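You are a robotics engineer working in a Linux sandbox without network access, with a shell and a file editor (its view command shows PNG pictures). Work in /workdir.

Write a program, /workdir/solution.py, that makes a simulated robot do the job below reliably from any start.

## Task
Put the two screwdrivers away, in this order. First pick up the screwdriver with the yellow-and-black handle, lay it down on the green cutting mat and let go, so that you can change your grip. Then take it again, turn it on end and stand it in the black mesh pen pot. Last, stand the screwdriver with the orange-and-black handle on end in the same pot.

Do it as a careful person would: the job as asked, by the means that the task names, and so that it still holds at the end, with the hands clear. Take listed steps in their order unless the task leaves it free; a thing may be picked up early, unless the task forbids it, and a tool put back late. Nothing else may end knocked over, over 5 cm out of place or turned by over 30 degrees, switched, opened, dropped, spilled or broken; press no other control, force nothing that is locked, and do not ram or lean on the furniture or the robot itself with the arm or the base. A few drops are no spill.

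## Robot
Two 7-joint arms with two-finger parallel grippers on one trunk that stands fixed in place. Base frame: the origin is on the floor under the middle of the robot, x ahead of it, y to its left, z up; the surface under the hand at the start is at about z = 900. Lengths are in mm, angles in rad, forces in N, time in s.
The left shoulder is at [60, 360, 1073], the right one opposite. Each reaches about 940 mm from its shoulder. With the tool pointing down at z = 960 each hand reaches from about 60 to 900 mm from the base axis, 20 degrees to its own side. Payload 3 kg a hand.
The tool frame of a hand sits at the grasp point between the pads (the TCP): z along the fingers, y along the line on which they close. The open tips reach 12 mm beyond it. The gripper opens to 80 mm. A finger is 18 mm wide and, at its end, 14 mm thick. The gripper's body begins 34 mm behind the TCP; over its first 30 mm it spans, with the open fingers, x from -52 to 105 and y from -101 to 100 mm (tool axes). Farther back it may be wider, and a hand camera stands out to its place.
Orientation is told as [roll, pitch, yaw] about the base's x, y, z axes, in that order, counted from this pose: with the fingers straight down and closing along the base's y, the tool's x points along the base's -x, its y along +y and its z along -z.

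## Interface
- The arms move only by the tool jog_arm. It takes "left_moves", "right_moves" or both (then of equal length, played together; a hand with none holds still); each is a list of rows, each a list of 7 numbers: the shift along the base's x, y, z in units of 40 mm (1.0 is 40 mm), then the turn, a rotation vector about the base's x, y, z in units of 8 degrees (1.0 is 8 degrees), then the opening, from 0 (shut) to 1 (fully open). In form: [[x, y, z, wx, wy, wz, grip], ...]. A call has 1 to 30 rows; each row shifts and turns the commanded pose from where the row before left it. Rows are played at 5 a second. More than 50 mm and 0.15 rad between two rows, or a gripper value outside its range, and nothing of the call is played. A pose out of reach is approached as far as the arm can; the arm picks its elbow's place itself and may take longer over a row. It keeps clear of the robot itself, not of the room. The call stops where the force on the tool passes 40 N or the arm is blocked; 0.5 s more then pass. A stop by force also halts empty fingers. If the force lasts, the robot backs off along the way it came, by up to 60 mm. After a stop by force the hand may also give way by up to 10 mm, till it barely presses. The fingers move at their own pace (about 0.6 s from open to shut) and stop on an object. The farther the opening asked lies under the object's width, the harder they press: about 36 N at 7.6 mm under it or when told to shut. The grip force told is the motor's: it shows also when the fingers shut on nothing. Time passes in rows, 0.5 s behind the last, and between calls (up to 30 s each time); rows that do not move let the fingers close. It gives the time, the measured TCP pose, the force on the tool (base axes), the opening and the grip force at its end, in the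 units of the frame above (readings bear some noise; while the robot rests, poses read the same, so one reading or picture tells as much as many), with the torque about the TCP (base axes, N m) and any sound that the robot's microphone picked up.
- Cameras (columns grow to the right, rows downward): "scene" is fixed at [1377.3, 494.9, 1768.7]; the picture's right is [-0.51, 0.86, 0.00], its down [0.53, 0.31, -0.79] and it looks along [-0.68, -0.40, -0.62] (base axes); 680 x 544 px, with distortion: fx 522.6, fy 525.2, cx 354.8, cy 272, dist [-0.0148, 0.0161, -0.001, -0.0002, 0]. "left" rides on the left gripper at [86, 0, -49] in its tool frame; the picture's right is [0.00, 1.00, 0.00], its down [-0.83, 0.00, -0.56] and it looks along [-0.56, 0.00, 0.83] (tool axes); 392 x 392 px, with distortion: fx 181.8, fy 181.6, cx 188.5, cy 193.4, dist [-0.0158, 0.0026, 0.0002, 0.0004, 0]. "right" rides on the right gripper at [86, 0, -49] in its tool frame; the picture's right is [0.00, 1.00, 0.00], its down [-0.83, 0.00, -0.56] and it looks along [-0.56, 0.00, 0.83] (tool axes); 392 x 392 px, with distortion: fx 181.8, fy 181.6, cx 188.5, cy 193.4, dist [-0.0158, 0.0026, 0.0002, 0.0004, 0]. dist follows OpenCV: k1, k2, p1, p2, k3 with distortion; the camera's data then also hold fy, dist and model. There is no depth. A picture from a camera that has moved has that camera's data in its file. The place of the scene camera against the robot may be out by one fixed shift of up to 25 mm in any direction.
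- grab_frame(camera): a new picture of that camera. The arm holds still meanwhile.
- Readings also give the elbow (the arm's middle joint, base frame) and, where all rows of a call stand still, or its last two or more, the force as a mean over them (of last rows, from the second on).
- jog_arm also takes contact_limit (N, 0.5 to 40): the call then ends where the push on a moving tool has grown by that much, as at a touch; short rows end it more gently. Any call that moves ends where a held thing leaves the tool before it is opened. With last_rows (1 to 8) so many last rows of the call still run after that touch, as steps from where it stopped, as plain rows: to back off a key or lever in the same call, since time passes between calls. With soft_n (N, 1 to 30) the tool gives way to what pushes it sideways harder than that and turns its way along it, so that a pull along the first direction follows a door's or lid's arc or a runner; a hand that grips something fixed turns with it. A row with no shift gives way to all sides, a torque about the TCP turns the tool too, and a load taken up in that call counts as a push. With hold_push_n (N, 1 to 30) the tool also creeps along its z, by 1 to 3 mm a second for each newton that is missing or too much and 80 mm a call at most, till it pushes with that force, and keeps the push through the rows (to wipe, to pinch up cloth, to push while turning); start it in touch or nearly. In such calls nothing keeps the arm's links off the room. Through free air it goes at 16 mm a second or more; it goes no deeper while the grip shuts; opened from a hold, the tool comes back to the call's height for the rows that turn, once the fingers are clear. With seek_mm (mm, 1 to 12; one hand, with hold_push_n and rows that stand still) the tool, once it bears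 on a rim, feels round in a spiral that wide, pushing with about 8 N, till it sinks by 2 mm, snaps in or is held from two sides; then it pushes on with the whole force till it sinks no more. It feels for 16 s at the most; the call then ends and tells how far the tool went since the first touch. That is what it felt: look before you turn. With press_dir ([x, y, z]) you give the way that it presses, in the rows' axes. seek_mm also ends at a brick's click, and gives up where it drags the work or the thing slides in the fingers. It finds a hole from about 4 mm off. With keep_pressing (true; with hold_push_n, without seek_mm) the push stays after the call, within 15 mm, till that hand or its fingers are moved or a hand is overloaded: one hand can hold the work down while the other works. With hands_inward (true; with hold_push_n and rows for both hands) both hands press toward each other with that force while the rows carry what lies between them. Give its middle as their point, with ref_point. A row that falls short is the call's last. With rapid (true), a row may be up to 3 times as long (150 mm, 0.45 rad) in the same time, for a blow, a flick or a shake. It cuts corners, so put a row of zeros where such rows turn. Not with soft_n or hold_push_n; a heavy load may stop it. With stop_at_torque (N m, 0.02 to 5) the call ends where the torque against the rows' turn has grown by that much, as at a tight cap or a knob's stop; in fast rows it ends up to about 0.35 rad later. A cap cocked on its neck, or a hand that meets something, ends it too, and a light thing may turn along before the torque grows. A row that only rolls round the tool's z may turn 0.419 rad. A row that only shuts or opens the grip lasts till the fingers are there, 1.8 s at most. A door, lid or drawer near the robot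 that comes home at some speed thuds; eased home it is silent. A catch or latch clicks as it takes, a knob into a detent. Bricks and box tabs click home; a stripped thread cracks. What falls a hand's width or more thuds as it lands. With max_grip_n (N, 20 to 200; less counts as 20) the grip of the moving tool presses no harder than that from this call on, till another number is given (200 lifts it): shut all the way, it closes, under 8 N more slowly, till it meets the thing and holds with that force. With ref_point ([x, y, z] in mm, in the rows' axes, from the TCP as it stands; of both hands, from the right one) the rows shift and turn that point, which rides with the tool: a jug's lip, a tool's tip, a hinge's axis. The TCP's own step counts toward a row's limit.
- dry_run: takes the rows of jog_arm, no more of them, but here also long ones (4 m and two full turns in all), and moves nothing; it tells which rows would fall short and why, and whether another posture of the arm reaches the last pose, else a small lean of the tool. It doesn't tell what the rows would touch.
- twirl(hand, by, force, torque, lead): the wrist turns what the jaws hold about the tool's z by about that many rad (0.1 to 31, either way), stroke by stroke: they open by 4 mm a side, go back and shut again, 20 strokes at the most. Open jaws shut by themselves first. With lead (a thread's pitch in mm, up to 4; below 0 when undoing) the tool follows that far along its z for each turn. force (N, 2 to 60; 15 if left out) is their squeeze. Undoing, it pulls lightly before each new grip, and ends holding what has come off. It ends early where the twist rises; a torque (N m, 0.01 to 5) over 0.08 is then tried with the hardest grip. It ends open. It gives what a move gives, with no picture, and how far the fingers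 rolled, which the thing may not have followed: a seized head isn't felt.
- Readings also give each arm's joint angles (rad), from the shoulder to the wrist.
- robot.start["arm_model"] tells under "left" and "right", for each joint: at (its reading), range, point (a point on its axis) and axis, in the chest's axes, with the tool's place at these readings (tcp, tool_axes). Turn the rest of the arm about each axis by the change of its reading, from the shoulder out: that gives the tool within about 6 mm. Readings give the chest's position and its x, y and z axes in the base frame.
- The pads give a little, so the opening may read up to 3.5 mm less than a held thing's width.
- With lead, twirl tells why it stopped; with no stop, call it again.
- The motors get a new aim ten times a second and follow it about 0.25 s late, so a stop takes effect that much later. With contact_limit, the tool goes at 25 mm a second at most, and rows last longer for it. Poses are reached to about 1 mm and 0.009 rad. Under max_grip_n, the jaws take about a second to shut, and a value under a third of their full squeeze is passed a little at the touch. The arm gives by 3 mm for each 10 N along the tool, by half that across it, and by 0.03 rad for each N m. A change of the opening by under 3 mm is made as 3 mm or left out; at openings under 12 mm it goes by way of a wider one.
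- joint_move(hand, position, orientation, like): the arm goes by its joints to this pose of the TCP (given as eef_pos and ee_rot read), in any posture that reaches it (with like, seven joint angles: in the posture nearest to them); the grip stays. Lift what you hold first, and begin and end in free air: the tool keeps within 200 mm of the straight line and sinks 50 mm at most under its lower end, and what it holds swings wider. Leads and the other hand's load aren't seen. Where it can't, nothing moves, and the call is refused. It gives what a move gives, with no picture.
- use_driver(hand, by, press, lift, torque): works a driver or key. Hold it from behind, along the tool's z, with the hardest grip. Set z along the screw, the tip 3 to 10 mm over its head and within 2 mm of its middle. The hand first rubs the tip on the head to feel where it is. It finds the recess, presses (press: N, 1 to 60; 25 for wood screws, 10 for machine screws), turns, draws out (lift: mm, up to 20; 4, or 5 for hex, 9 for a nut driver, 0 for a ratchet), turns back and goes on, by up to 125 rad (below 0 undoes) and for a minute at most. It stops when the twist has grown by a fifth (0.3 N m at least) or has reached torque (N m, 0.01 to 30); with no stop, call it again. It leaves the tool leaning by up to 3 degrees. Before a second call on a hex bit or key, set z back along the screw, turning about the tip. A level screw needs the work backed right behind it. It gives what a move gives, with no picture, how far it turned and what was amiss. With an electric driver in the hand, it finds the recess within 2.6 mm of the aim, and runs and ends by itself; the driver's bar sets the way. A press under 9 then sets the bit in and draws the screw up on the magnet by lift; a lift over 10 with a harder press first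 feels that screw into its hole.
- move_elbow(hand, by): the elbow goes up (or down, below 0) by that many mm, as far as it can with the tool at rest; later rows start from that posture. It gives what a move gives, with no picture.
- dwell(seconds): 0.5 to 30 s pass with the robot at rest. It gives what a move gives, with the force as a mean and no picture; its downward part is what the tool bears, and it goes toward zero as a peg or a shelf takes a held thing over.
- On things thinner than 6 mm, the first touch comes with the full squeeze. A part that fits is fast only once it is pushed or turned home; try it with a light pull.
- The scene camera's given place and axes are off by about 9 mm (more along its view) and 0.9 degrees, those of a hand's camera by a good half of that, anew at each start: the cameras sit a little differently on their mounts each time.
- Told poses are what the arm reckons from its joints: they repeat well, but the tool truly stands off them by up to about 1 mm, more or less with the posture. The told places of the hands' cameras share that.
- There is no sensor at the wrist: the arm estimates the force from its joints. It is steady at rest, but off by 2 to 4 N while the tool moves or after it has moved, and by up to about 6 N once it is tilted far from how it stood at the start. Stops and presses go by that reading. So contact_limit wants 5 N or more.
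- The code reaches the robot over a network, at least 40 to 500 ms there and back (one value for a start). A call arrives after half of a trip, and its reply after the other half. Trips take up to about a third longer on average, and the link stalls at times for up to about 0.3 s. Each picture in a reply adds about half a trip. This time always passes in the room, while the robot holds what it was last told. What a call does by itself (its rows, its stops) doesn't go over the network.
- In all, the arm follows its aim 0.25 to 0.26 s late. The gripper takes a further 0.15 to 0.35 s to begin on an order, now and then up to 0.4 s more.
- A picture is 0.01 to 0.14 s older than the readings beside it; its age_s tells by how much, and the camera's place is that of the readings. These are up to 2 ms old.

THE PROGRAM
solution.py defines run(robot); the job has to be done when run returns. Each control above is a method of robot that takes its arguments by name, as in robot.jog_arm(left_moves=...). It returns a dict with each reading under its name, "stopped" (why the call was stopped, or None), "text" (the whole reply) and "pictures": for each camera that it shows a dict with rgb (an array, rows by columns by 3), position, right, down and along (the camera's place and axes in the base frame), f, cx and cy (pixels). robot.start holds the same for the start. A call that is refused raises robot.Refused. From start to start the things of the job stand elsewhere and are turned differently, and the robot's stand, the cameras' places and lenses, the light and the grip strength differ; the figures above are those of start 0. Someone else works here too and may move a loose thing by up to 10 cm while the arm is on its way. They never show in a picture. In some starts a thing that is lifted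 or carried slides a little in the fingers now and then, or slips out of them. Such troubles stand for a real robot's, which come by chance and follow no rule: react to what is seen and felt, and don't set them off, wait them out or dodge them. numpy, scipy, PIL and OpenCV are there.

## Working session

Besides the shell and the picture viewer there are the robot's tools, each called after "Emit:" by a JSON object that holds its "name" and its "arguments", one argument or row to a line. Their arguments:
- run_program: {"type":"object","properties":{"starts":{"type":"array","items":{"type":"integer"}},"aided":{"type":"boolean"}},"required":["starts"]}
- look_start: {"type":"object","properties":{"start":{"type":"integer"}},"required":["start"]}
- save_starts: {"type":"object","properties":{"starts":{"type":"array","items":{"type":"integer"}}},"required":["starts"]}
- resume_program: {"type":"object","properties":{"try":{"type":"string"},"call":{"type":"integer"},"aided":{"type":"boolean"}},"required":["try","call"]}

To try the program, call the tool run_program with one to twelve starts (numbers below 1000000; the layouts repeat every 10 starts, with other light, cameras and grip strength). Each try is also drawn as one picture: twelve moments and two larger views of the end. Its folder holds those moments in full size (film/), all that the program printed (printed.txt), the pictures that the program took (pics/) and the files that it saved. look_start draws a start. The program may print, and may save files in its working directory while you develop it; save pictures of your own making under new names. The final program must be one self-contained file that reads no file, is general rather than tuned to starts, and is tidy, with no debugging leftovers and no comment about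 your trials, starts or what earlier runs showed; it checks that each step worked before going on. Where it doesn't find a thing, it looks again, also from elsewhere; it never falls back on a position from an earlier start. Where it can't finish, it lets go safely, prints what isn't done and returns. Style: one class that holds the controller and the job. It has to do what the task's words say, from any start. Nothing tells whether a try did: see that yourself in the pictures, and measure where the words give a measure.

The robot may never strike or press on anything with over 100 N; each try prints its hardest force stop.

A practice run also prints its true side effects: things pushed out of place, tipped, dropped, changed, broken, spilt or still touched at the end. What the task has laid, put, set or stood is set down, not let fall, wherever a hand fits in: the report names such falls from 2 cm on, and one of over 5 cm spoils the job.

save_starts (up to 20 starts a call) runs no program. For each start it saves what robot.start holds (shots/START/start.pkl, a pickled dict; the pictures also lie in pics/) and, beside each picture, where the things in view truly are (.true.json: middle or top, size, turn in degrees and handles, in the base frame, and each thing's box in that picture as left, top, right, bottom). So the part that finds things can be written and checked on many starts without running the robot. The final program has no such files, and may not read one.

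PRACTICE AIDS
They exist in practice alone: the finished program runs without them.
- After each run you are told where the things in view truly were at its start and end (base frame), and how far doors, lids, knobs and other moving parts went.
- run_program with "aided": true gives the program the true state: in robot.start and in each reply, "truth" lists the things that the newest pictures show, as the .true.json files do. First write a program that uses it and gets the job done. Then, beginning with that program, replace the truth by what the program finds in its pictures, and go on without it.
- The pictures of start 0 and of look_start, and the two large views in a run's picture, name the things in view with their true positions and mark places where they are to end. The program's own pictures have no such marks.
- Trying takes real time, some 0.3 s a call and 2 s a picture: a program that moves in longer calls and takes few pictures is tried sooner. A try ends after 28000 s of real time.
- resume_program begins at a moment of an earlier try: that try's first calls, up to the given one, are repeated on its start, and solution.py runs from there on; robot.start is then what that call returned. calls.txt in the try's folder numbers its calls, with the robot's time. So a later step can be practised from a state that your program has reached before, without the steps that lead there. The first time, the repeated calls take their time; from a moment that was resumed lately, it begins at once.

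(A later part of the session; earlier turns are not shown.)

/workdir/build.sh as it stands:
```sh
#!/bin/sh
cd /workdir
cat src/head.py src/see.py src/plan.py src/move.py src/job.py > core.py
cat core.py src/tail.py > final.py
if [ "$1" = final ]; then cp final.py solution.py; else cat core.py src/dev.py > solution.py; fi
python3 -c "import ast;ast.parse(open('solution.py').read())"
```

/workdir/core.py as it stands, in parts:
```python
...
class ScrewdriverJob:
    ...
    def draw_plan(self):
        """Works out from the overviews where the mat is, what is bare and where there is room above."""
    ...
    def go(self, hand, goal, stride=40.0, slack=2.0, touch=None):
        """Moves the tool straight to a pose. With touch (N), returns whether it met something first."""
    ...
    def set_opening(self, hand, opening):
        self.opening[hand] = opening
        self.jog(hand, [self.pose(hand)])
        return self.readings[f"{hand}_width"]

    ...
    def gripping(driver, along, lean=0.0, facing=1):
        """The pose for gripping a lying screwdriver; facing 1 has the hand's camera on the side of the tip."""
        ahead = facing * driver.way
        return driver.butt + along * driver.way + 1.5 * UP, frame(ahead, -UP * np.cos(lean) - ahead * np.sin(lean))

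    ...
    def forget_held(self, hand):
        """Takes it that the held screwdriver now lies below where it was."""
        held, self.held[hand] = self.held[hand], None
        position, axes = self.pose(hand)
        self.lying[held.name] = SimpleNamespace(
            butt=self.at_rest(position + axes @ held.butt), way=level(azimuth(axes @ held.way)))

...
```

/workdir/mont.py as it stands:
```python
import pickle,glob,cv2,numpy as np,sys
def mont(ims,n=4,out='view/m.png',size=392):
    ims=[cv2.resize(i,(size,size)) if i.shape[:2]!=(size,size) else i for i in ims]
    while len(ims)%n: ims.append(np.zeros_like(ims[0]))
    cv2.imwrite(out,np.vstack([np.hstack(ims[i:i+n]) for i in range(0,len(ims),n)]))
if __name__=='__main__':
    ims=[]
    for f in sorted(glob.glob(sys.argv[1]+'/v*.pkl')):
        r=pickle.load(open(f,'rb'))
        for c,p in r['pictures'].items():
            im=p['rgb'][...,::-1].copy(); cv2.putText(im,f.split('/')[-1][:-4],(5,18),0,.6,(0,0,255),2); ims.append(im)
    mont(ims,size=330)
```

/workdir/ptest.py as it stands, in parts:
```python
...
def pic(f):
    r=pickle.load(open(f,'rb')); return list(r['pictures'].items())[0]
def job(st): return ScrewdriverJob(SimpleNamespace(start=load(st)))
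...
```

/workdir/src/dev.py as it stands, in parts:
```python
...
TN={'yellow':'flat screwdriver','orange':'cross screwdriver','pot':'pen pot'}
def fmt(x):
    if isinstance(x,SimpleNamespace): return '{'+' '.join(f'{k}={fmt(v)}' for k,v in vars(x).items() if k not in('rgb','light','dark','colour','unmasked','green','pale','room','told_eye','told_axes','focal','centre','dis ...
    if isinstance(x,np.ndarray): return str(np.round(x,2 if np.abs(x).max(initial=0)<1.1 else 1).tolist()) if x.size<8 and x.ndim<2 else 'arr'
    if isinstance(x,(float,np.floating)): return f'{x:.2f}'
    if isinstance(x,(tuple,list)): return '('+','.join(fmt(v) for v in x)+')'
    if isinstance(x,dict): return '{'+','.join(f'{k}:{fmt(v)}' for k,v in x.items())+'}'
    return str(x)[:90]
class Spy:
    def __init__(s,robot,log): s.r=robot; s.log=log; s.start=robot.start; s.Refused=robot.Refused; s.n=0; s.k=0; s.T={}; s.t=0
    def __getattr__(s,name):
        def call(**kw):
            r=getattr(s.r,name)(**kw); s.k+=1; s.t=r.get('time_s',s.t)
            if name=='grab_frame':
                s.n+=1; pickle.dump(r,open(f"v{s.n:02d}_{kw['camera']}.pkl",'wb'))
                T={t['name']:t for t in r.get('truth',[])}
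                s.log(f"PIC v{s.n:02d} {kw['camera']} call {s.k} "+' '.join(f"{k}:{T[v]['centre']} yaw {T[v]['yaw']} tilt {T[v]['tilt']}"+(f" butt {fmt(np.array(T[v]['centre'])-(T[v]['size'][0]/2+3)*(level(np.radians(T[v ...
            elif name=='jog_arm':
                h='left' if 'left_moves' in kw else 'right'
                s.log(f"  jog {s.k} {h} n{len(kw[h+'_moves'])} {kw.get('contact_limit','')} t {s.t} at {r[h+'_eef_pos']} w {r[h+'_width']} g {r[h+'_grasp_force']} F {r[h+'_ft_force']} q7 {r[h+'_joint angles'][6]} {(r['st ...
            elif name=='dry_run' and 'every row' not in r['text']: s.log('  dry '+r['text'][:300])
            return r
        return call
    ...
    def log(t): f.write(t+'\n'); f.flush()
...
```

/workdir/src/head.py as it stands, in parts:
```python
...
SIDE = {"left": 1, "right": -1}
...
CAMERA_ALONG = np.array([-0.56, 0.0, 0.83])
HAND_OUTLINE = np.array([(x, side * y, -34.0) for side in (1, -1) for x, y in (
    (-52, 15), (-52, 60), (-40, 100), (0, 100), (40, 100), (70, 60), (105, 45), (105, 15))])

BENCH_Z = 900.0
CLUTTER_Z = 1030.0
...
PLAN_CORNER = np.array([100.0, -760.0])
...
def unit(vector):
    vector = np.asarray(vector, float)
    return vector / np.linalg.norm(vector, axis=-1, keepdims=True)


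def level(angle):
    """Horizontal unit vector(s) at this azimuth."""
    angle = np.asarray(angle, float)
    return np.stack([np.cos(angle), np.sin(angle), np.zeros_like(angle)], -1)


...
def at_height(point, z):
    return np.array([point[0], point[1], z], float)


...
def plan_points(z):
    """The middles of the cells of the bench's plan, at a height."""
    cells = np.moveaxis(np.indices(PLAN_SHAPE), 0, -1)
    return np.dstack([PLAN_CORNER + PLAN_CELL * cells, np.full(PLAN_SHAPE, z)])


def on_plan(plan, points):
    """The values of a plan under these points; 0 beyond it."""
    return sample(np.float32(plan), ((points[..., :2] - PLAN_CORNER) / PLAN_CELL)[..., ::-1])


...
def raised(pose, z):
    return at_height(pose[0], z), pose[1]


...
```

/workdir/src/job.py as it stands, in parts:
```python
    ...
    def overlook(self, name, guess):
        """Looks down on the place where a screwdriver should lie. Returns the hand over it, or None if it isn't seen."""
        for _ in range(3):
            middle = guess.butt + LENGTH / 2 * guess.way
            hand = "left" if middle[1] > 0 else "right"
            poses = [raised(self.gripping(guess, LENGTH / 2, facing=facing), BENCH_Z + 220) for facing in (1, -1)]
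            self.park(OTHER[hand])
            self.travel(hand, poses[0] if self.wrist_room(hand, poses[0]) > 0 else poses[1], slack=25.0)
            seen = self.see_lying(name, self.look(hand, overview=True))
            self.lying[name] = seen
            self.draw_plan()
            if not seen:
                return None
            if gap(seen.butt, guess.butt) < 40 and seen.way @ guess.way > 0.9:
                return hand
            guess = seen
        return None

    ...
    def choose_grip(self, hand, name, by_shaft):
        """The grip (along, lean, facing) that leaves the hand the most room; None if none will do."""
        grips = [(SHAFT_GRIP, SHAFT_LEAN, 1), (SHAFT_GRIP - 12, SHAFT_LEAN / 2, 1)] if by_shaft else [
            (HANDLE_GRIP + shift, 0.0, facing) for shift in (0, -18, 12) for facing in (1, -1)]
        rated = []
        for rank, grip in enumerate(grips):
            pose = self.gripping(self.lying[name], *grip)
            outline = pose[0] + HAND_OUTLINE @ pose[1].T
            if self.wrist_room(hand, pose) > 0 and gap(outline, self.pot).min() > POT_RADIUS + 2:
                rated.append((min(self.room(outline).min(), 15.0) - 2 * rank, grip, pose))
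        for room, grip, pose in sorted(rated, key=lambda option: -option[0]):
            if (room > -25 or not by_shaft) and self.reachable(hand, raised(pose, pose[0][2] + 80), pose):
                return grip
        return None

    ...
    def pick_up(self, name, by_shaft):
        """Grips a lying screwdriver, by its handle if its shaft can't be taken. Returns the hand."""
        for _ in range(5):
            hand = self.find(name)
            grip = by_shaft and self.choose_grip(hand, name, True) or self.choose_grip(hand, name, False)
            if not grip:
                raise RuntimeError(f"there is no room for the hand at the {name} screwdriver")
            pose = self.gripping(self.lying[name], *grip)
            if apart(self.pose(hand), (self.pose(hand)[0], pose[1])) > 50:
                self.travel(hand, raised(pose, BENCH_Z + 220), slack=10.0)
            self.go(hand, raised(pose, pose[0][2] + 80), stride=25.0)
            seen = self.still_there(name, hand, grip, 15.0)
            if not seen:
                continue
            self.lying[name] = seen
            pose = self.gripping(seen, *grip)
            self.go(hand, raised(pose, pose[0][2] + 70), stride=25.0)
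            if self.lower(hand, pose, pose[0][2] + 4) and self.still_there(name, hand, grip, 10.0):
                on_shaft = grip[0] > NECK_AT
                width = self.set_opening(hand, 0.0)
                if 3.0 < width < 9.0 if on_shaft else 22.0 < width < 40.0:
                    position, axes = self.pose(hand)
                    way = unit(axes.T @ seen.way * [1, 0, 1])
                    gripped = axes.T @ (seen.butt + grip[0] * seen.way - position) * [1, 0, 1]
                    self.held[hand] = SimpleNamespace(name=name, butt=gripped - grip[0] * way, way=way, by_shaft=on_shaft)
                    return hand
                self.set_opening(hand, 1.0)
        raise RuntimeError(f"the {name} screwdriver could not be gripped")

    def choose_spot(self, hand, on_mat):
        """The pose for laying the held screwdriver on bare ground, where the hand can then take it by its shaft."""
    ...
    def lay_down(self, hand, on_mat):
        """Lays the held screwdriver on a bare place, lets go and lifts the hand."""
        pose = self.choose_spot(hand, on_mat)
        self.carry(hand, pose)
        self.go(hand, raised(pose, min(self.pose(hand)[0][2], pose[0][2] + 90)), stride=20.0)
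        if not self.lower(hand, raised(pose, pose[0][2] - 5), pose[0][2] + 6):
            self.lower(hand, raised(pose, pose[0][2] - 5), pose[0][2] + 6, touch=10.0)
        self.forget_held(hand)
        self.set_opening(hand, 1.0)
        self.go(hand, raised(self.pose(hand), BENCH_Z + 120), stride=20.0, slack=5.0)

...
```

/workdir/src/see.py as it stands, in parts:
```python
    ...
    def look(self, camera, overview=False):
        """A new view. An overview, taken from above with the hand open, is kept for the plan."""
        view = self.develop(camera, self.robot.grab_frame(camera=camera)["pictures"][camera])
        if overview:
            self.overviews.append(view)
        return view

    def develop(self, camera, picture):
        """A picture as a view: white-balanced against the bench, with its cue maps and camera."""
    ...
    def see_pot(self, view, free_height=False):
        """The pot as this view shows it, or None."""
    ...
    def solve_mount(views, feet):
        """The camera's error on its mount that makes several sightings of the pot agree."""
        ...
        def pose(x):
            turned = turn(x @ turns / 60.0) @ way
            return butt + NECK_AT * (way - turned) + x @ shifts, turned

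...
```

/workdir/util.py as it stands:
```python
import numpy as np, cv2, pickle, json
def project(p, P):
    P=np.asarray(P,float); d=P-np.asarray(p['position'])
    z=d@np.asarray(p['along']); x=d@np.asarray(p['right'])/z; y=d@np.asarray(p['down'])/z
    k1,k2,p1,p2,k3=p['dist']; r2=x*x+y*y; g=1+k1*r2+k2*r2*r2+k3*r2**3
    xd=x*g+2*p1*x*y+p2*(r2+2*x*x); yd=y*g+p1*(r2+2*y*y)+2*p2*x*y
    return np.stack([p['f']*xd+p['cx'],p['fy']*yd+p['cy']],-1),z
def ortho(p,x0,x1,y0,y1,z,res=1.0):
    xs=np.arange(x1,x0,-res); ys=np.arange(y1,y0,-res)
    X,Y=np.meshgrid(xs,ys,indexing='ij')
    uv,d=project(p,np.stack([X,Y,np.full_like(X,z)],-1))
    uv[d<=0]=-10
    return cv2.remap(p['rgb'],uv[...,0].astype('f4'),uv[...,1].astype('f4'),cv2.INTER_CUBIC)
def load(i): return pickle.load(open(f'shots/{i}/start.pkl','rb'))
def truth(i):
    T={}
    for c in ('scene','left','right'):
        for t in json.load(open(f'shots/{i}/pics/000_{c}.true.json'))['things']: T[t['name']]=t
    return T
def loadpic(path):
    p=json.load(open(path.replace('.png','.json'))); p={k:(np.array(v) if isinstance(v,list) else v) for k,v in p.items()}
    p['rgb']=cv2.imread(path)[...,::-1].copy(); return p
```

View /workdir/runs/006_start4/film.png

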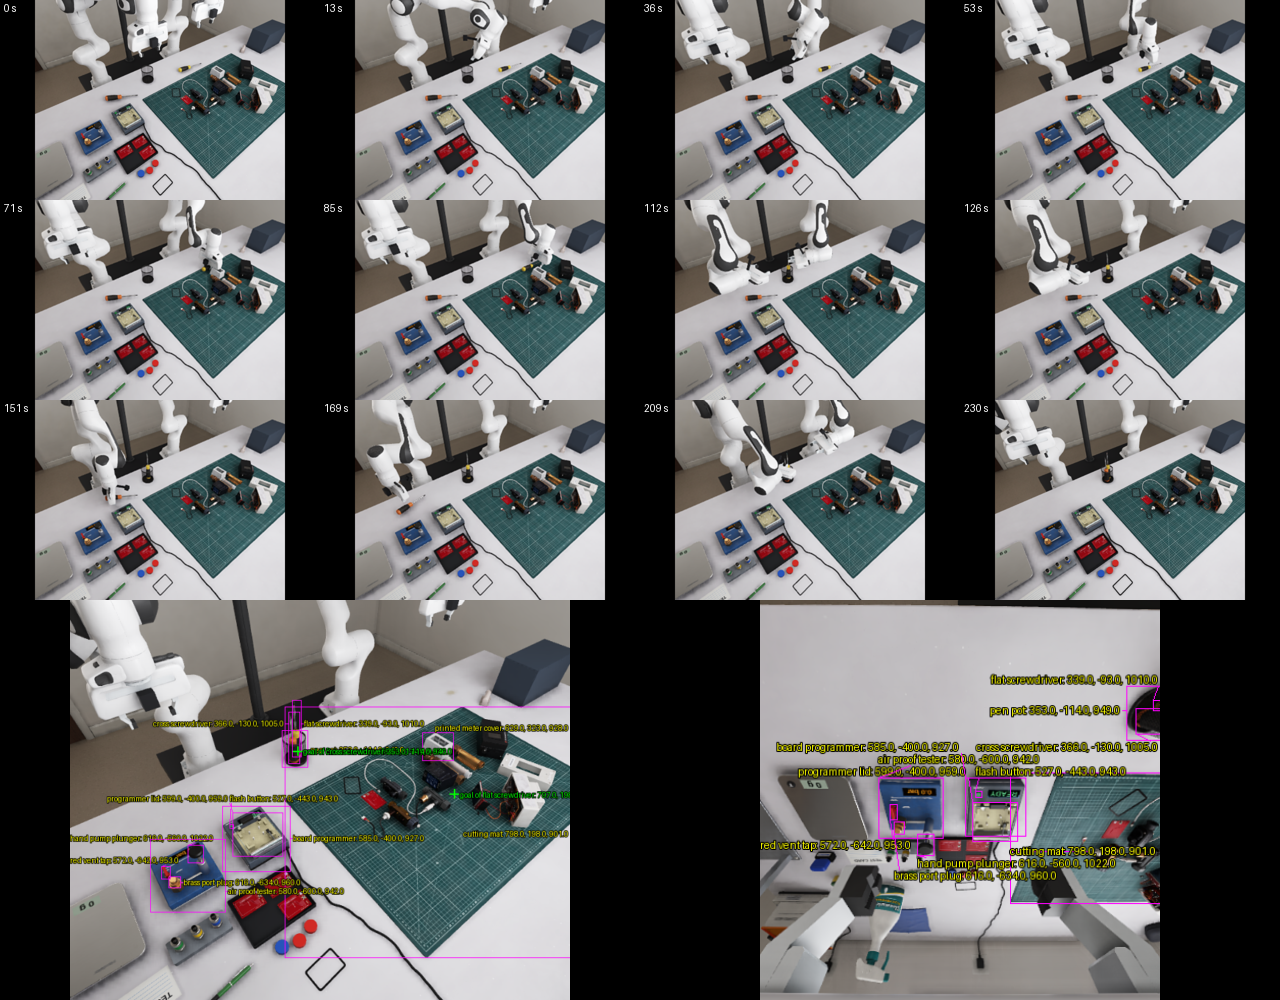

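```bash
cd /workdir; grep -v '^    fit' runs/006_start4/log.txt | grep -v '^  jog' | cut -c1-260 | tail -62; grep -n 'stopped\|SOUND' runs/006_start4/log.txt | cut -c1-170
```

```text
see_lying(yellow) -> {butt=[521.0, 264.3, 918.5] way=[0.02, 1.0, 0.0] match=0.81 black=0.95} [0.0s]
lay_on_mat(yellow) -> None [0.9s]
PIC v13 left call 40 yellow:[524.0, 373.0, 918.0] yaw 89.0 tilt 0 butt [522.1, 263.0, 918.0] orange:[403.0, -346.0, 915.0] yaw 65.0 tilt 0 butt [358.6, -441.2, 915.0] pot:[355.0, -115.0, 949.0] yaw 101.0 tilt 0
see_lying(yellow) -> {butt=[520.9, 264.3, 918.5] way=[0.02, 1.0, 0.0] match=0.81 black=0.95} [0.0s]
choose_grip(left,yellow) -> (145.00,0.21,1) [0.0s]
PIC v14 left call 43 yellow:[524.0, 373.0, 918.0] yaw 89.0 tilt 0 butt [522.1, 263.0, 918.0] orange:[403.0, -346.0, 915.0] yaw 65.0 tilt 0 butt [358.6, -441.2, 915.0] pot:[355.0, -115.0, 949.0] yaw 101.0 tilt 0
still_there(yellow,left) -> {butt=[521.2, 266.5, 918.5] way=[0.02, 1.0, 0.0] match=0.79 black=0.95} [0.0s]
PIC v15 left call 46 yellow:[524.0, 373.0, 918.0] yaw 89.0 tilt 0 butt [522.1, 263.0, 918.0] orange:[403.0, -346.0, 915.0] yaw 65.0 tilt 0 butt [358.6, -441.2, 915.0] pot:[355.0, -115.0, 949.0] yaw 101.0 tilt 0
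still_there(yellow,left) -> {butt=[522.2, 271.5, 918.5] way=[0.02, 1.0, 0.0] match=0.74 black=0.88} [0.0s]
pick_up(yellow) -> left [0.4s]
PIC v16 right call 52 yellow:[402.0, -14.0, 1128.0] yaw 120.0 tilt 92 butt [400.1, -10.7, 1018.1] orange:[403.0, -346.0, 915.0] yaw 65.0 tilt 0 butt [358.6, -441.2, 915.0] pot:[355.0, -115.0, 949.0] yaw 101.0 tilt 0
see_pot() -> {foot=[353.5, -113.9, 900.0] rim=0.39 base=0.33 match=0.71} [0.1s]
see_held(left) -> {butt=[407.9, -18.5, 1018.9] way=[-0.08, 0.01, 1.0] match=0.84 black=0.94} [0.0s]
PIC v17 right call 54 yellow:[343.0, -89.0, 1132.0] yaw 94.0 tilt 97 butt [342.1, -75.6, 1022.8] orange:[403.0, -346.0, 915.0] yaw 65.0 tilt 0 butt [358.6, -441.2, 915.0] pot:[355.0, -115.0, 949.0] yaw 101.0 tilt 0
see_pot() -> {foot=[353.5, -113.8, 900.0] rim=0.39 base=0.33 match=0.72} [0.1s]
see_held(left) -> {butt=[345.6, -100.9, 1023.3] way=[-0.05, 0.09, 1.0] match=0.86 black=0.94} [0.0s]
line_up(left) -> None [0.2s]
PIC v18 right call 56 yellow:[344.0, -90.0, 1011.0] yaw 94.0 tilt 97 butt [343.1, -76.6, 901.8] orange:[403.0, -346.0, 915.0] yaw 65.0 tilt 0 butt [358.6, -441.2, 915.0] pot:[353.0, -114.0, 949.0] yaw 98.0 tilt 0
see_pot() -> {foot=[351.0, -112.7, 900.0] rim=0.31 base=0.33 match=0.63} [0.1s]
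see_held(left) -> {butt=[345.7, -102.4, 902.9] way=[-0.05, 0.09, 1.0] match=0.80 black=0.95} [0.0s]
sink(left) -> True [0.1s]
PIC v19 left call 61 yellow:[339.0, -93.0, 1010.0] yaw 116.0 tilt 95 butt [334.8, -84.4, 900.4] orange:[403.0, -346.0, 915.0] yaw 65.0 tilt 0 butt [358.6, -441.2, 915.0] pot:[353.0, -114.0, 949.0] yaw 98.0 tilt 0
PIC v20 right call 62 yellow:[339.0, -93.0, 1010.0] yaw 116.0 tilt 95 butt [334.8, -84.4, 900.4] orange:[403.0, -346.0, 915.0] yaw 65.0 tilt 0 butt [358.6, -441.2, 915.0] pot:[353.0, -114.0, 949.0] yaw 98.0 tilt 0
see_standing(yellow) -> [-13.6, 16.1, -0.0] [0.0s]
see_standing(orange) -> None [0.0s]
stand_in_pot(yellow) -> None [0.8s]
PIC v21 right call 68 yellow:[339.0, -93.0, 1010.0] yaw 116.0 tilt 95 butt [334.8, -84.4, 900.4] orange:[403.0, -346.0, 915.0] yaw 65.0 tilt 0 butt [358.6, -441.2, 915.0] pot:[353.0, -114.0, 949.0] yaw 98.0 tilt 0
see_lying(orange) -> {butt=[356.4, -438.7, 915.5] way=[0.44, 0.9, 0.0] match=0.73 black=0.93} [0.1s]
choose_grip(right,orange) -> None [0.0s]
choose_grip(right,orange) -> (58.00,0.00,1) [0.0s]
PIC v22 right call 74 yellow:[339.0, -93.0, 1010.0] yaw 116.0 tilt 95 butt [334.8, -84.4, 900.4] orange:[403.0, -346.0, 915.0] yaw 65.0 tilt 0 butt [358.6, -441.2, 915.0] pot:[353.0, -114.0, 949.0] yaw 98.0 tilt 0
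still_there(orange,right) -> {butt=[356.7, -442.2, 915.5] way=[0.43, 0.9, 0.0] match=0.85 black=0.95} [0.0s]
PIC v23 right call 77 yellow:[339.0, -93.0, 1010.0] yaw 116.0 tilt 95 butt [334.8, -84.4, 900.4] orange:[403.0, -346.0, 915.0] yaw 65.0 tilt 0 butt [358.6, -441.2, 915.0] pot:[353.0, -114.0, 949.0] yaw 98.0 tilt 0
still_there(orange,right) -> {butt=[357.3, -442.0, 915.5] way=[0.43, 0.9, 0.0] match=0.85 black=0.99} [0.0s]
pick_up(orange) -> right [0.5s]
choose_spot(right) -> ([357.2, -568.7, 916.6],arr) [0.2s]
stand_in_pot(orange) -> None [0.8s]
PIC v24 right call 89 yellow:[339.0, -93.0, 1010.0] yaw 116.0 tilt 95 butt [334.8, -84.4, 900.4] orange:[344.0, -521.0, 915.0] yaw 105.0 tilt 0 butt [371.2, -622.4, 915.0] pot:[353.0, -114.0, 949.0] yaw 98.0 tilt 0
see_lying(orange) -> {butt=[370.3, -622.1, 915.5] way=[-0.25, 0.97, 0.0] match=0.81 black=0.92} [0.1s]
choose_grip(right,orange) -> (145.00,0.21,1) [0.0s]
PIC v25 right call 92 yellow:[339.0, -93.0, 1010.0] yaw 116.0 tilt 95 butt [334.8, -84.4, 900.4] orange:[344.0, -521.0, 915.0] yaw 105.0 tilt 0 butt [371.2, -622.4, 915.0] pot:[353.0, -114.0, 949.0] yaw 98.0 tilt 0
still_there(orange,right) -> {butt=[370.0, -620.2, 915.5] way=[-0.25, 0.97, 0.0] match=0.84 black=0.92} [0.0s]
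PIC v26 right call 95 yellow:[339.0, -93.0, 1010.0] yaw 116.0 tilt 95 butt [334.8, -84.4, 900.4] orange:[344.0, -521.0, 915.0] yaw 105.0 tilt 0 butt [371.2, -622.4, 915.0] pot:[353.0, -114.0, 949.0] yaw 98.0 tilt 0
still_there(orange,right) -> {butt=[368.3, -613.2, 915.5] way=[-0.25, 0.97, 0.0] match=0.78 black=0.89} [0.0s]
pick_up(orange) -> right [0.5s]
PIC v27 left call 102 yellow:[339.0, -93.0, 1010.0] yaw 116.0 tilt 95 butt [334.8, -84.4, 900.4] orange:[405.0, -206.0, 1126.0] yaw -68.0 tilt 92 butt [406.4, -209.4, 1021.1] pot:[353.0, -114.0, 949.0] yaw 98.0 tilt 0
see_pot() -> {foot=[351.5, -112.2, 900.0] rim=0.28 base=0.32 match=0.60} [0.1s]
see_held(right) -> {butt=[406.4, -208.6, 1017.0] way=[-0.03, 0.06, 1.0] match=0.82 black=0.90} [0.0s]
PIC v28 left call 104 yellow:[339.0, -93.0, 1010.0] yaw 116.0 tilt 95 butt [334.8, -84.4, 900.4] orange:[367.0, -132.0, 1131.0] yaw -60.0 tilt 97 butt [373.4, -143.1, 1026.8] pot:[353.0, -114.0, 949.0] yaw 98.0 tilt 0
see_pot() -> {foot=[351.5, -112.1, 900.0] rim=0.27 base=0.32 match=0.59} [0.1s]
see_held(right) -> {butt=[362.6, -125.7, 1023.7] way=[0.02, -0.03, 1.0] match=0.84 black=0.91} [0.0s]
line_up(right) -> None [0.2s]
PIC v29 left call 106 yellow:[339.0, -93.0, 1010.0] yaw 116.0 tilt 95 butt [334.8, -84.4, 900.4] orange:[368.0, -133.0, 1006.0] yaw -58.0 tilt 96 butt [373.8, -142.3, 901.6] pot:[353.0, -114.0, 949.0] yaw 98.0 tilt 0
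see_pot() -> {foot=[351.4, -112.4, 900.0] rim=0.20 base=0.30 match=0.49} [0.1s]
see_held(right) -> {butt=[362.8, -126.9, 898.0] way=[0.02, -0.03, 1.0] match=0.83 black=0.94} [0.0s]
sink(right) -> True [0.1s]
PIC v30 left call 111 yellow:[339.0, -93.0, 1010.0] yaw 116.0 tilt 95 butt [334.8, -84.4, 900.4] orange:[366.0, -130.0, 1005.0] yaw -59.0 tilt 93 butt [368.8, -134.7, 900.1] pot:[353.0, -114.0, 949.0] yaw 98.0 tilt 0
PIC v31 right call 112 yellow:[339.0, -93.0, 1010.0] yaw 116.0 tilt 95 butt [334.8, -84.4, 900.4] orange:[366.0, -130.0, 1005.0] yaw -59.0 tilt 93 butt [368.8, -134.7, 900.1] pot:[353.0, -114.0, 949.0] yaw 98.0 tilt 0
see_standing(yellow) -> [-16.6, 13.8, -0.0] [0.0s]
see_standing(orange) -> [11.8, -12.4, -0.0] [0.0s]
stand_in_pot(orange) -> None [1.0s]
stand_back() -> None [0.0s]
115:  jog 34 left n22 6.0 t 71.0 at [523.6, 322.2, 920.2] w 32.1 g 40.6 F [-0.1, 1.2, 0.6] q7 -1.471 stopped in row 22 (left hand): the force on the tool changed by as mu
155:  jog 55 left n30 6.0 t 112.3 at [343.3, -82.1, 1049.2] w 4.8 g 41.0 F [2.2, -0.4, 0.6] q7 0.599 stopped in row 29 (left hand): the force on the tool changed by as mu
200:  jog 83 right n22 6.0 t 165.1 at [357.3, -568.3, 916.7] w 32.7 g 41.0 F [-1.4, 0.8, 0.8] q7 0.798 stopped in row 22 (right hand): the force on the tool changed by as
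239:  jog 105 right n30 6.0 t 209.3 at [370.7, -138.6, 1046.6] w 5.1 g 41.2 F [-0.5, 3.5, 3.9] q7 0.602 stopped in row 30 (right hand): the force on the tool changed by a
```

```bash
cd /workdir; ls runs/006_start4/film; sed -n 105,122p runs/006_start4/log.txt | cut -c1-200; python3 - <<'E'
from ptest import *
from mont import mont
ims=[]
for f in ('v09_left','v12_left','v15_left','v16_right','v18_right','v31_right'):
    ims.append(pic(f'runs/006_start4/{f}.pkl')[1]['rgb'][...,::-1].copy())
mont(ims,3,size=460)
for f in sorted(glob.glob('runs/006_start4/v*.pkl')):
    r=pickle.load(open(f,'rb'))
    for t in r['truth']:
        if t['name']=='printed meter cover': print(f[-12:],t['centre'],t['size'],end='; ')
E
```

```text
00_0s.png
01_13s.png
02_36s.png
03_53s.png
04_71s.png
05_85s.png
06_112s.png
07_126s.png
08_151s.png
09_169s.png
10_209s.png
11_230s.png
  jog 27 left n16 6.0 t 56.9 at [425.7, 176.5, 917.3] w 80.1 g 0.0 F [-0.3, -0.3, -0.3] q7 -1.19  
PIC v11 left call 28 yellow:[433.0, 226.0, 915.0] yaw 83.0 tilt 0 butt [419.6, 116.8, 915.0] orange:[403.0, -346.0, 915.0] yaw 65.0 tilt 0 butt [358.6, -441.2, 915.0] pot:[355.0, -115.0, 949.0] yaw 10
    fit yellow {butt=[419.2, 119.9, 915.5] way=[0.12, 0.99, 0.0] match=0.82 black=0.98}
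still_there(yellow,left) -> {butt=[419.2, 119.9, 915.5] way=[0.12, 0.99, 0.0] match=0.82 black=0.98} [0.0s]
  jog 29 left n1  t 59.4 at [425.4, 176.7, 917.4] w 32.1 g 40.9 F [-0.7, -0.1, -0.1] q7 -1.19  
pick_up(yellow) -> left [0.4s]
choose_spot(left) -> ([524.0, 322.8, 920.4],arr) [0.1s]
  jog 31 left n7  t 61.9 at [424.5, 176.8, 1049.0] w 32.1 g 40.6 F [-0.3, 1.0, -1.9] q7 -1.173  
  jog 32 left n8  t 64.3 at [524.9, 322.6, 1050.6] w 32.1 g 41.1 F [-0.5, -0.2, -1.5] q7 -1.421  
  jog 33 left n3  t 65.7 at [523.6, 323.0, 1010.1] w 32.1 g 40.3 F [0.3, -0.1, -1.8] q7 -1.424  
  jog 34 left n22 6.0 t 71.0 at [523.6, 322.2, 920.2] w 32.1 g 40.6 F [-0.1, 1.2, 0.6] q7 -1.471 stopped in row 22 (left hand): the force on the tool changed by as much as was asked; the commanded pos
  jog 35 left n1  t 72.5 at [523.2, 322.2, 920.2] w 79.8 g 0.0 F [-0.8, 0.4, 0.8] q7 -1.471  
  jog 36 left n5  t 74.3 at [523.0, 322.7, 1019.8] w 80.1 g 0.2 F [0.6, 1.1, -1.4] q7 -1.414  
  jog 37 left n2  t 75.4 at [523.4, 322.1, 1059.6] w 80.1 g 0.0 F [0.4, -0.2, -1.3] q7 -1.403  
  jog 38 left n2  t 76.6 at [523.6, 371.3, 1120.1] w 80.1 g 0.0 F [0.9, -0.5, -1.3] q7 -1.506  
PIC v12 left call 39 yellow:[524.0, 373.0, 918.0] yaw 89.0 tilt 0 butt [522.1, 263.0, 918.0] orange:[403.0, -346.0, 915.0] yaw 65.0 tilt 0 butt [358.6, -441.2, 915.0] pot:[355.0, -115.0, 949.0] yaw 10
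    fit yellow {butt=[521.0, 264.3, 918.5] way=[0.02, 1.0, 0.0] match=0.81 black=0.95}
    fit yellow {butt=[522.3, 368.0, 918.5] way=[-0.01, -1.0, 0.0] match=0.69 black=0.93}
v01_left.pkl [615.0, 323.0, 928.0] [87.0, 64.0, 51.0]; 02_right.pkl [615.0, 323.0, 928.0] [87.0, 64.0, 51.0]; 03_right.pkl [615.0, 323.0, 928.0] [87.0, 64.0, 51.0]; 04_right.pkl [615.0, 323.0, 928.0] [87.0, 64.0, 51.0]; 05_right.pkl [615.0, 323.0, 928.0] [87.0, 64.0, 51.0]; v08_left.pkl [615.0, 323.0, 928.0] [87.0, 64.0, 51.0]; v09_left.pkl [615.0, 323.0, 928.0] [87.0, 64.0, 51.0]; v10_left.pkl [615.0, 323.0, 928.0] [87.0, 64.0, 51.0]; v11_left.pkl [615.0, 323.0, 928.0] [87.0, 64.0, 51.0]; v12_left.pkl [629.0, 323.0, 928.0] [87.0, 64.0, 51.0]; v13_left.pkl [629.0, 323.0, 928.0] [87.0, 64.0, 51.0]; v14_left.pkl [629.0, 323.0, 928.0] [87.0, 64.0, 51.0]; v15_left.pkl [629.0, 323.0, 928.0] [87.0, 64.0, 51.0]; 21_right.pkl [629.0, 323.0, 928.0] [87.0, 64.0, 51.0]; 24_right.pkl [629.0, 323.0, 928.0] [87.0, 64.0, 51.0]; 25_right.pkl [629.0, 323.0, 928.0] [87.0, 64.0, 51.0]; 26_right.pkl [629.0, 323.0, 928.0] [87.0, 64.0, 51.0]; v27_left.pkl [629.0, 323.0, 928.0] [87.0, 64.0, 51.0]; v28_left.pkl [629.0, 323.0, 928.0] [87.0, 64.0, 51.0]; v29_left.pkl [629.0, 323.0, 928.0] [87.0, 64.0, 51.0]; v30_left.pkl [629.0, 323.0, 928.0] [87.0, 64.0, 51.0]; 31_right.pkl [629.0, 323.0, 928.0] [87.0, 64.0, 51.0]; 
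```

View /workdir/view/m.png

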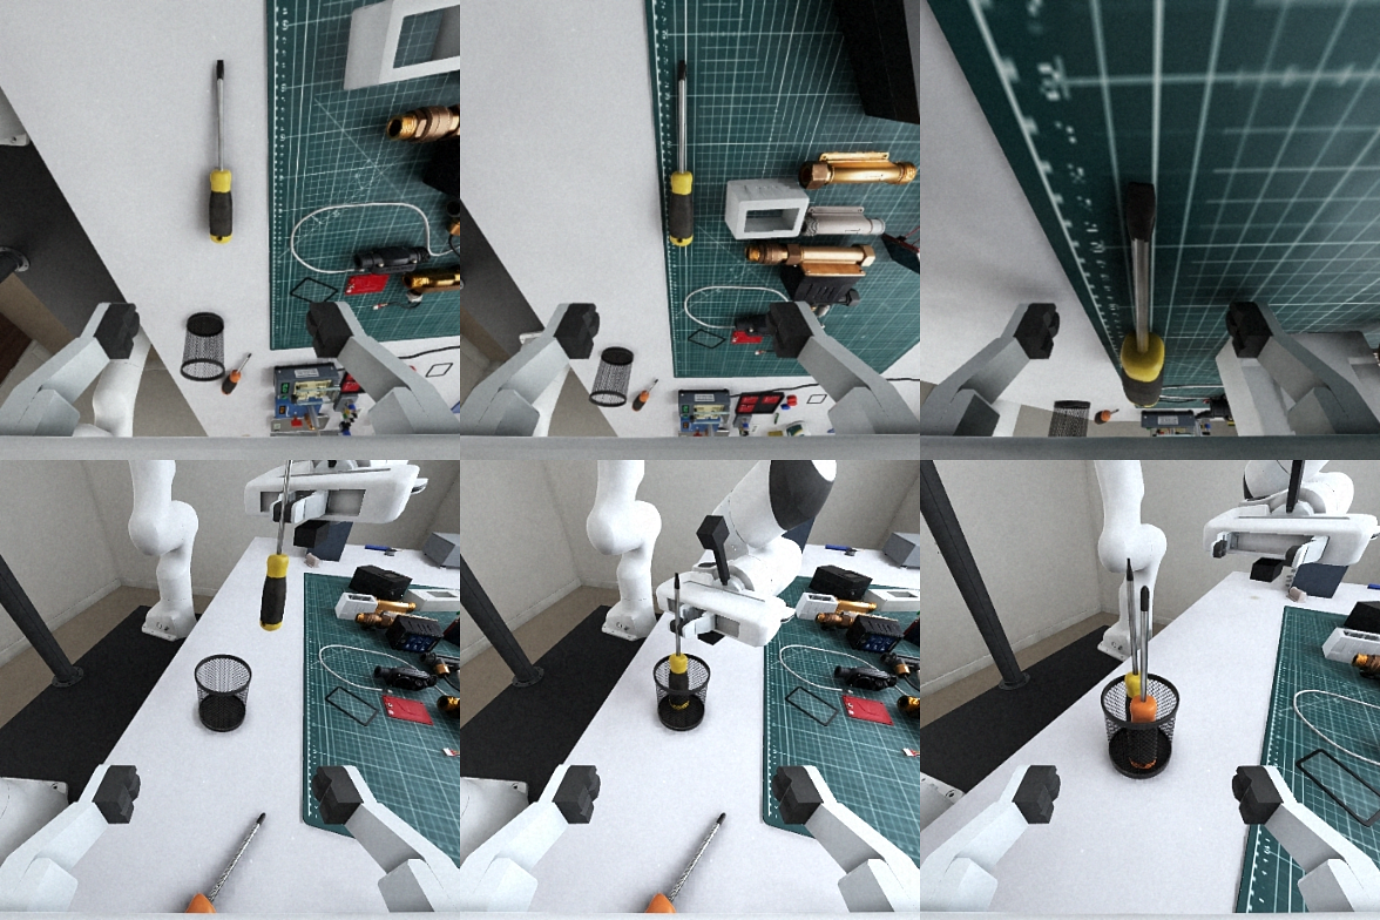

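```bash
cd /workdir; python3 - <<'E'
s=open('src/head.py').read()
a=s.index('HAND_OUTLINE ='); b=s.index('BENCH_Z =')
s=s[:a]+'''# Points on the side of the hand that faces the work: its body, the box under it and the camera.
HAND_FACE = np.array([(x, y, -34.0) for x in (-30, 0, 30) for y in range(-100, 101, 20)]
                     + [(x, y, -34.0) for x in (-52, 65, 85, 105) for y in (-20, 0, 20)])
FINGERS = np.array([(0.0, y, 0.0) for y in (-45, -30, 30, 45)])
GRIP_OPENING = 0.72

'''+s[b:]
open('src/head.py','w').write(s)
s=open('src/job.py').read()
s=s.replace('HAND_OUTLINE','HAND_FACE')
s=s.replace('''                score = np.min([score, on_plan(room, positions[:, None] + HAND_FACE @ axes.T).min(1),
''','''                score = np.min([score, on_plan(room, positions[:, None] + HAND_FACE @ axes.T).min(1),
                                on_plan(self.plan.bare, positions[:, None] + FINGERS @ axes.T).min(1) * 2 - 10,
''')
s=s.replace('''            self.go(hand, raised(pose, pose[0][2] + 80), stride=25.0)
''','''            self.opening[hand] = GRIP_OPENING
            self.go(hand, raised(pose, pose[0][2] + 80), stride=25.0)
''')
s=s.replace('''                    return hand
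                self.set_opening(hand, 1.0)
''','''                    return hand
                self.set_opening(hand, GRIP_OPENING)
''')
s=s.replace('''        self.forget_held(hand)
        self.set_opening(hand, 1.0)
''','''        self.forget_held(hand)
        self.set_opening(hand, GRIP_OPENING)
''')
open('src/job.py','w').write(s)
s=open('src/see.py').read()
s=s.replace('''        view = self.develop(camera, self.robot.grab_frame''','''        if overview and self.opening[camera] < 1.0:
            self.set_opening(camera, 1.0)
        view = self.develop(camera, self.robot.grab_frame''')
open('src/see.py','w').write(s)
s=open('src/dev.py').read()
a=s.index("""s.log(f"PIC"""); b=s.index("            elif name=='jog_arm'")
s=s[:a]+'''s.log(f"PIC v{s.n:02d} {kw['camera']} call {s.k} "+' '.join(tr(k,T[v]) for k,v in TN.items() if v in T))
'''+s[b:]
s=s.replace('class Spy:','''def tr(k,t):
    c=np.array(t['centre'])
    if k=='pot': return f"pot {fmt(c)} tilt {t['tilt']}"
    w=unit(c-t['handles'][0]); return f"{k} butt {fmt(c-w*(t['size'][0]/2+3))} way {fmt(w)}"
class Spy:''')
open('src/dev.py','w').write(s)
E
./build.sh; cat > spot.py <<'E'
from ptest import *
ims=[]
for st in (1,2,3,5,6,7):
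    p=job(st); T=truth(st); p.pot=at_height(T['pen pot']['centre'],900); mat=np.array(T['cutting mat']['centre'])
    for h in SIDE:
        vs=[p.develop(*pic(f)) for f in sorted(glob.glob(f'runs/005_start{st}/v*_{h}_*.pkl')) if 'pot' in f or 'obs' in f]
        p.mount[h]=p.solve_mount(vs,[p.see_pot(v,True).foot for v in vs])[0]
    fs=[f for f in sorted(glob.glob(f'runs/005_start{st}/v*.pkl')) if 'mat' not in f]
    p.overviews=[p.develop(h,load(st)['pictures'][h]) for h in SIDE]+[p.develop(*pic(f)) for f in fs]
    p.draw_plan()
    for n,tn in (('yellow','flat screwdriver'),('orange','cross screwdriver')):
        t=T[tn]; d=level(np.radians(t['yaw'])); p.lying[n]=SimpleNamespace(butt=at_height(np.array(t['centre'])-d*110,915.5),way=d)
    p.draw_plan(); p.reachable=lambda *a:True
    g=p.choose_grip('left','yellow',False); pose=p.gripping(p.lying['yellow'],*g); p.pose=lambda h:pose
    way=pose[1].T@p.lying['yellow'].way
    p.held['left']=SimpleNamespace(name='yellow',butt=-way*g[0]+[0,0,1.5],way=way)
    t=time.time(); q=p.choose_spot('left',True); w=q[1]@way
    room=p.room(plan_points(950.))
    print(st,g,'tcp',np.round(q[0]-mat),'way',np.round(w,2),'room',on_plan(room,q[0]+HAND_FACE@q[1].T).min(),'orange',p.choose_grip('right','orange',True),np.round(p.room(p.gripping(p.lying['orange'],145,.21)[0]+HAND_FACE@p.gripping(p.lying['orange'],145,.21)[1].T).min()),'%.1fs'%(time.time()-t))
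    im=np.uint8(np.dstack([np.clip(p.plan.bare*4,0,255),np.clip(p.plan.bare_mat*6,0,255),np.clip(room*5,0,255)])); im=cv2.resize(im,None,fx=3,fy=3)
    f=lambda x:tuple(map(int,((x[:2]-PLAN_CORNER)/4*3)[::-1]))
    b=q[0]-w*g[0]; cv2.line(im,f(b),f(b+214*w),(0,0,0),2)
    for P_ in (q,p.gripping(SimpleNamespace(butt=b,way=w),145,.21)):
        for x in P_[0]+HAND_FACE@P_[1].T: cv2.circle(im,f(x),2,(0,0,0),-1)
    ims.append(im[200:620,600:1140][::-1,::-1])
cv2.imwrite('view/m.png',np.vstack([np.hstack(ims[:3]),np.hstack(ims[3:])]))
E
python3 spot.py
```

```text
1 (58.0, 0.0, 1) tcp [-278.  254.   19.] way [0. 1. 0.] room -6.13402 orange (133.0, np.float64(0.10471975511965978), 1) 38.0 0.2s
2 (58.0, 0.0, 1) tcp [-276.  216.   19.] way [0. 1. 0.] room 12.326284 orange (145.0, np.float64(0.20943951023931956), 1) 168.0 0.2s
3 (58.0, 0.0, 1) tcp [-276.  310.   19.] way [-0. -1.  0.] room 16.761383 orange (145.0, np.float64(0.20943951023931956), 1) 14.0 0.2s
5 (58.0, 0.0, 1) tcp [-276.  304.   19.] way [-0. -1.  0.] room 13.343315 orange (145.0, np.float64(0.20943951023931956), 1) 81.0 0.2s
6 (58.0, 0.0, 1) tcp [-272.  296.   19.] way [-0. -1.  0.] room 6.1313624 orange (145.0, np.float64(0.20943951023931956), 1) 60.0 0.2s
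7 (58.0, 0.0, 1) tcp [-276.  218.   19.] way [0. 1. 0.] room 7.882002 orange (145.0, np.float64(0.20943951023931956), 1) 100.0 0.2s
```

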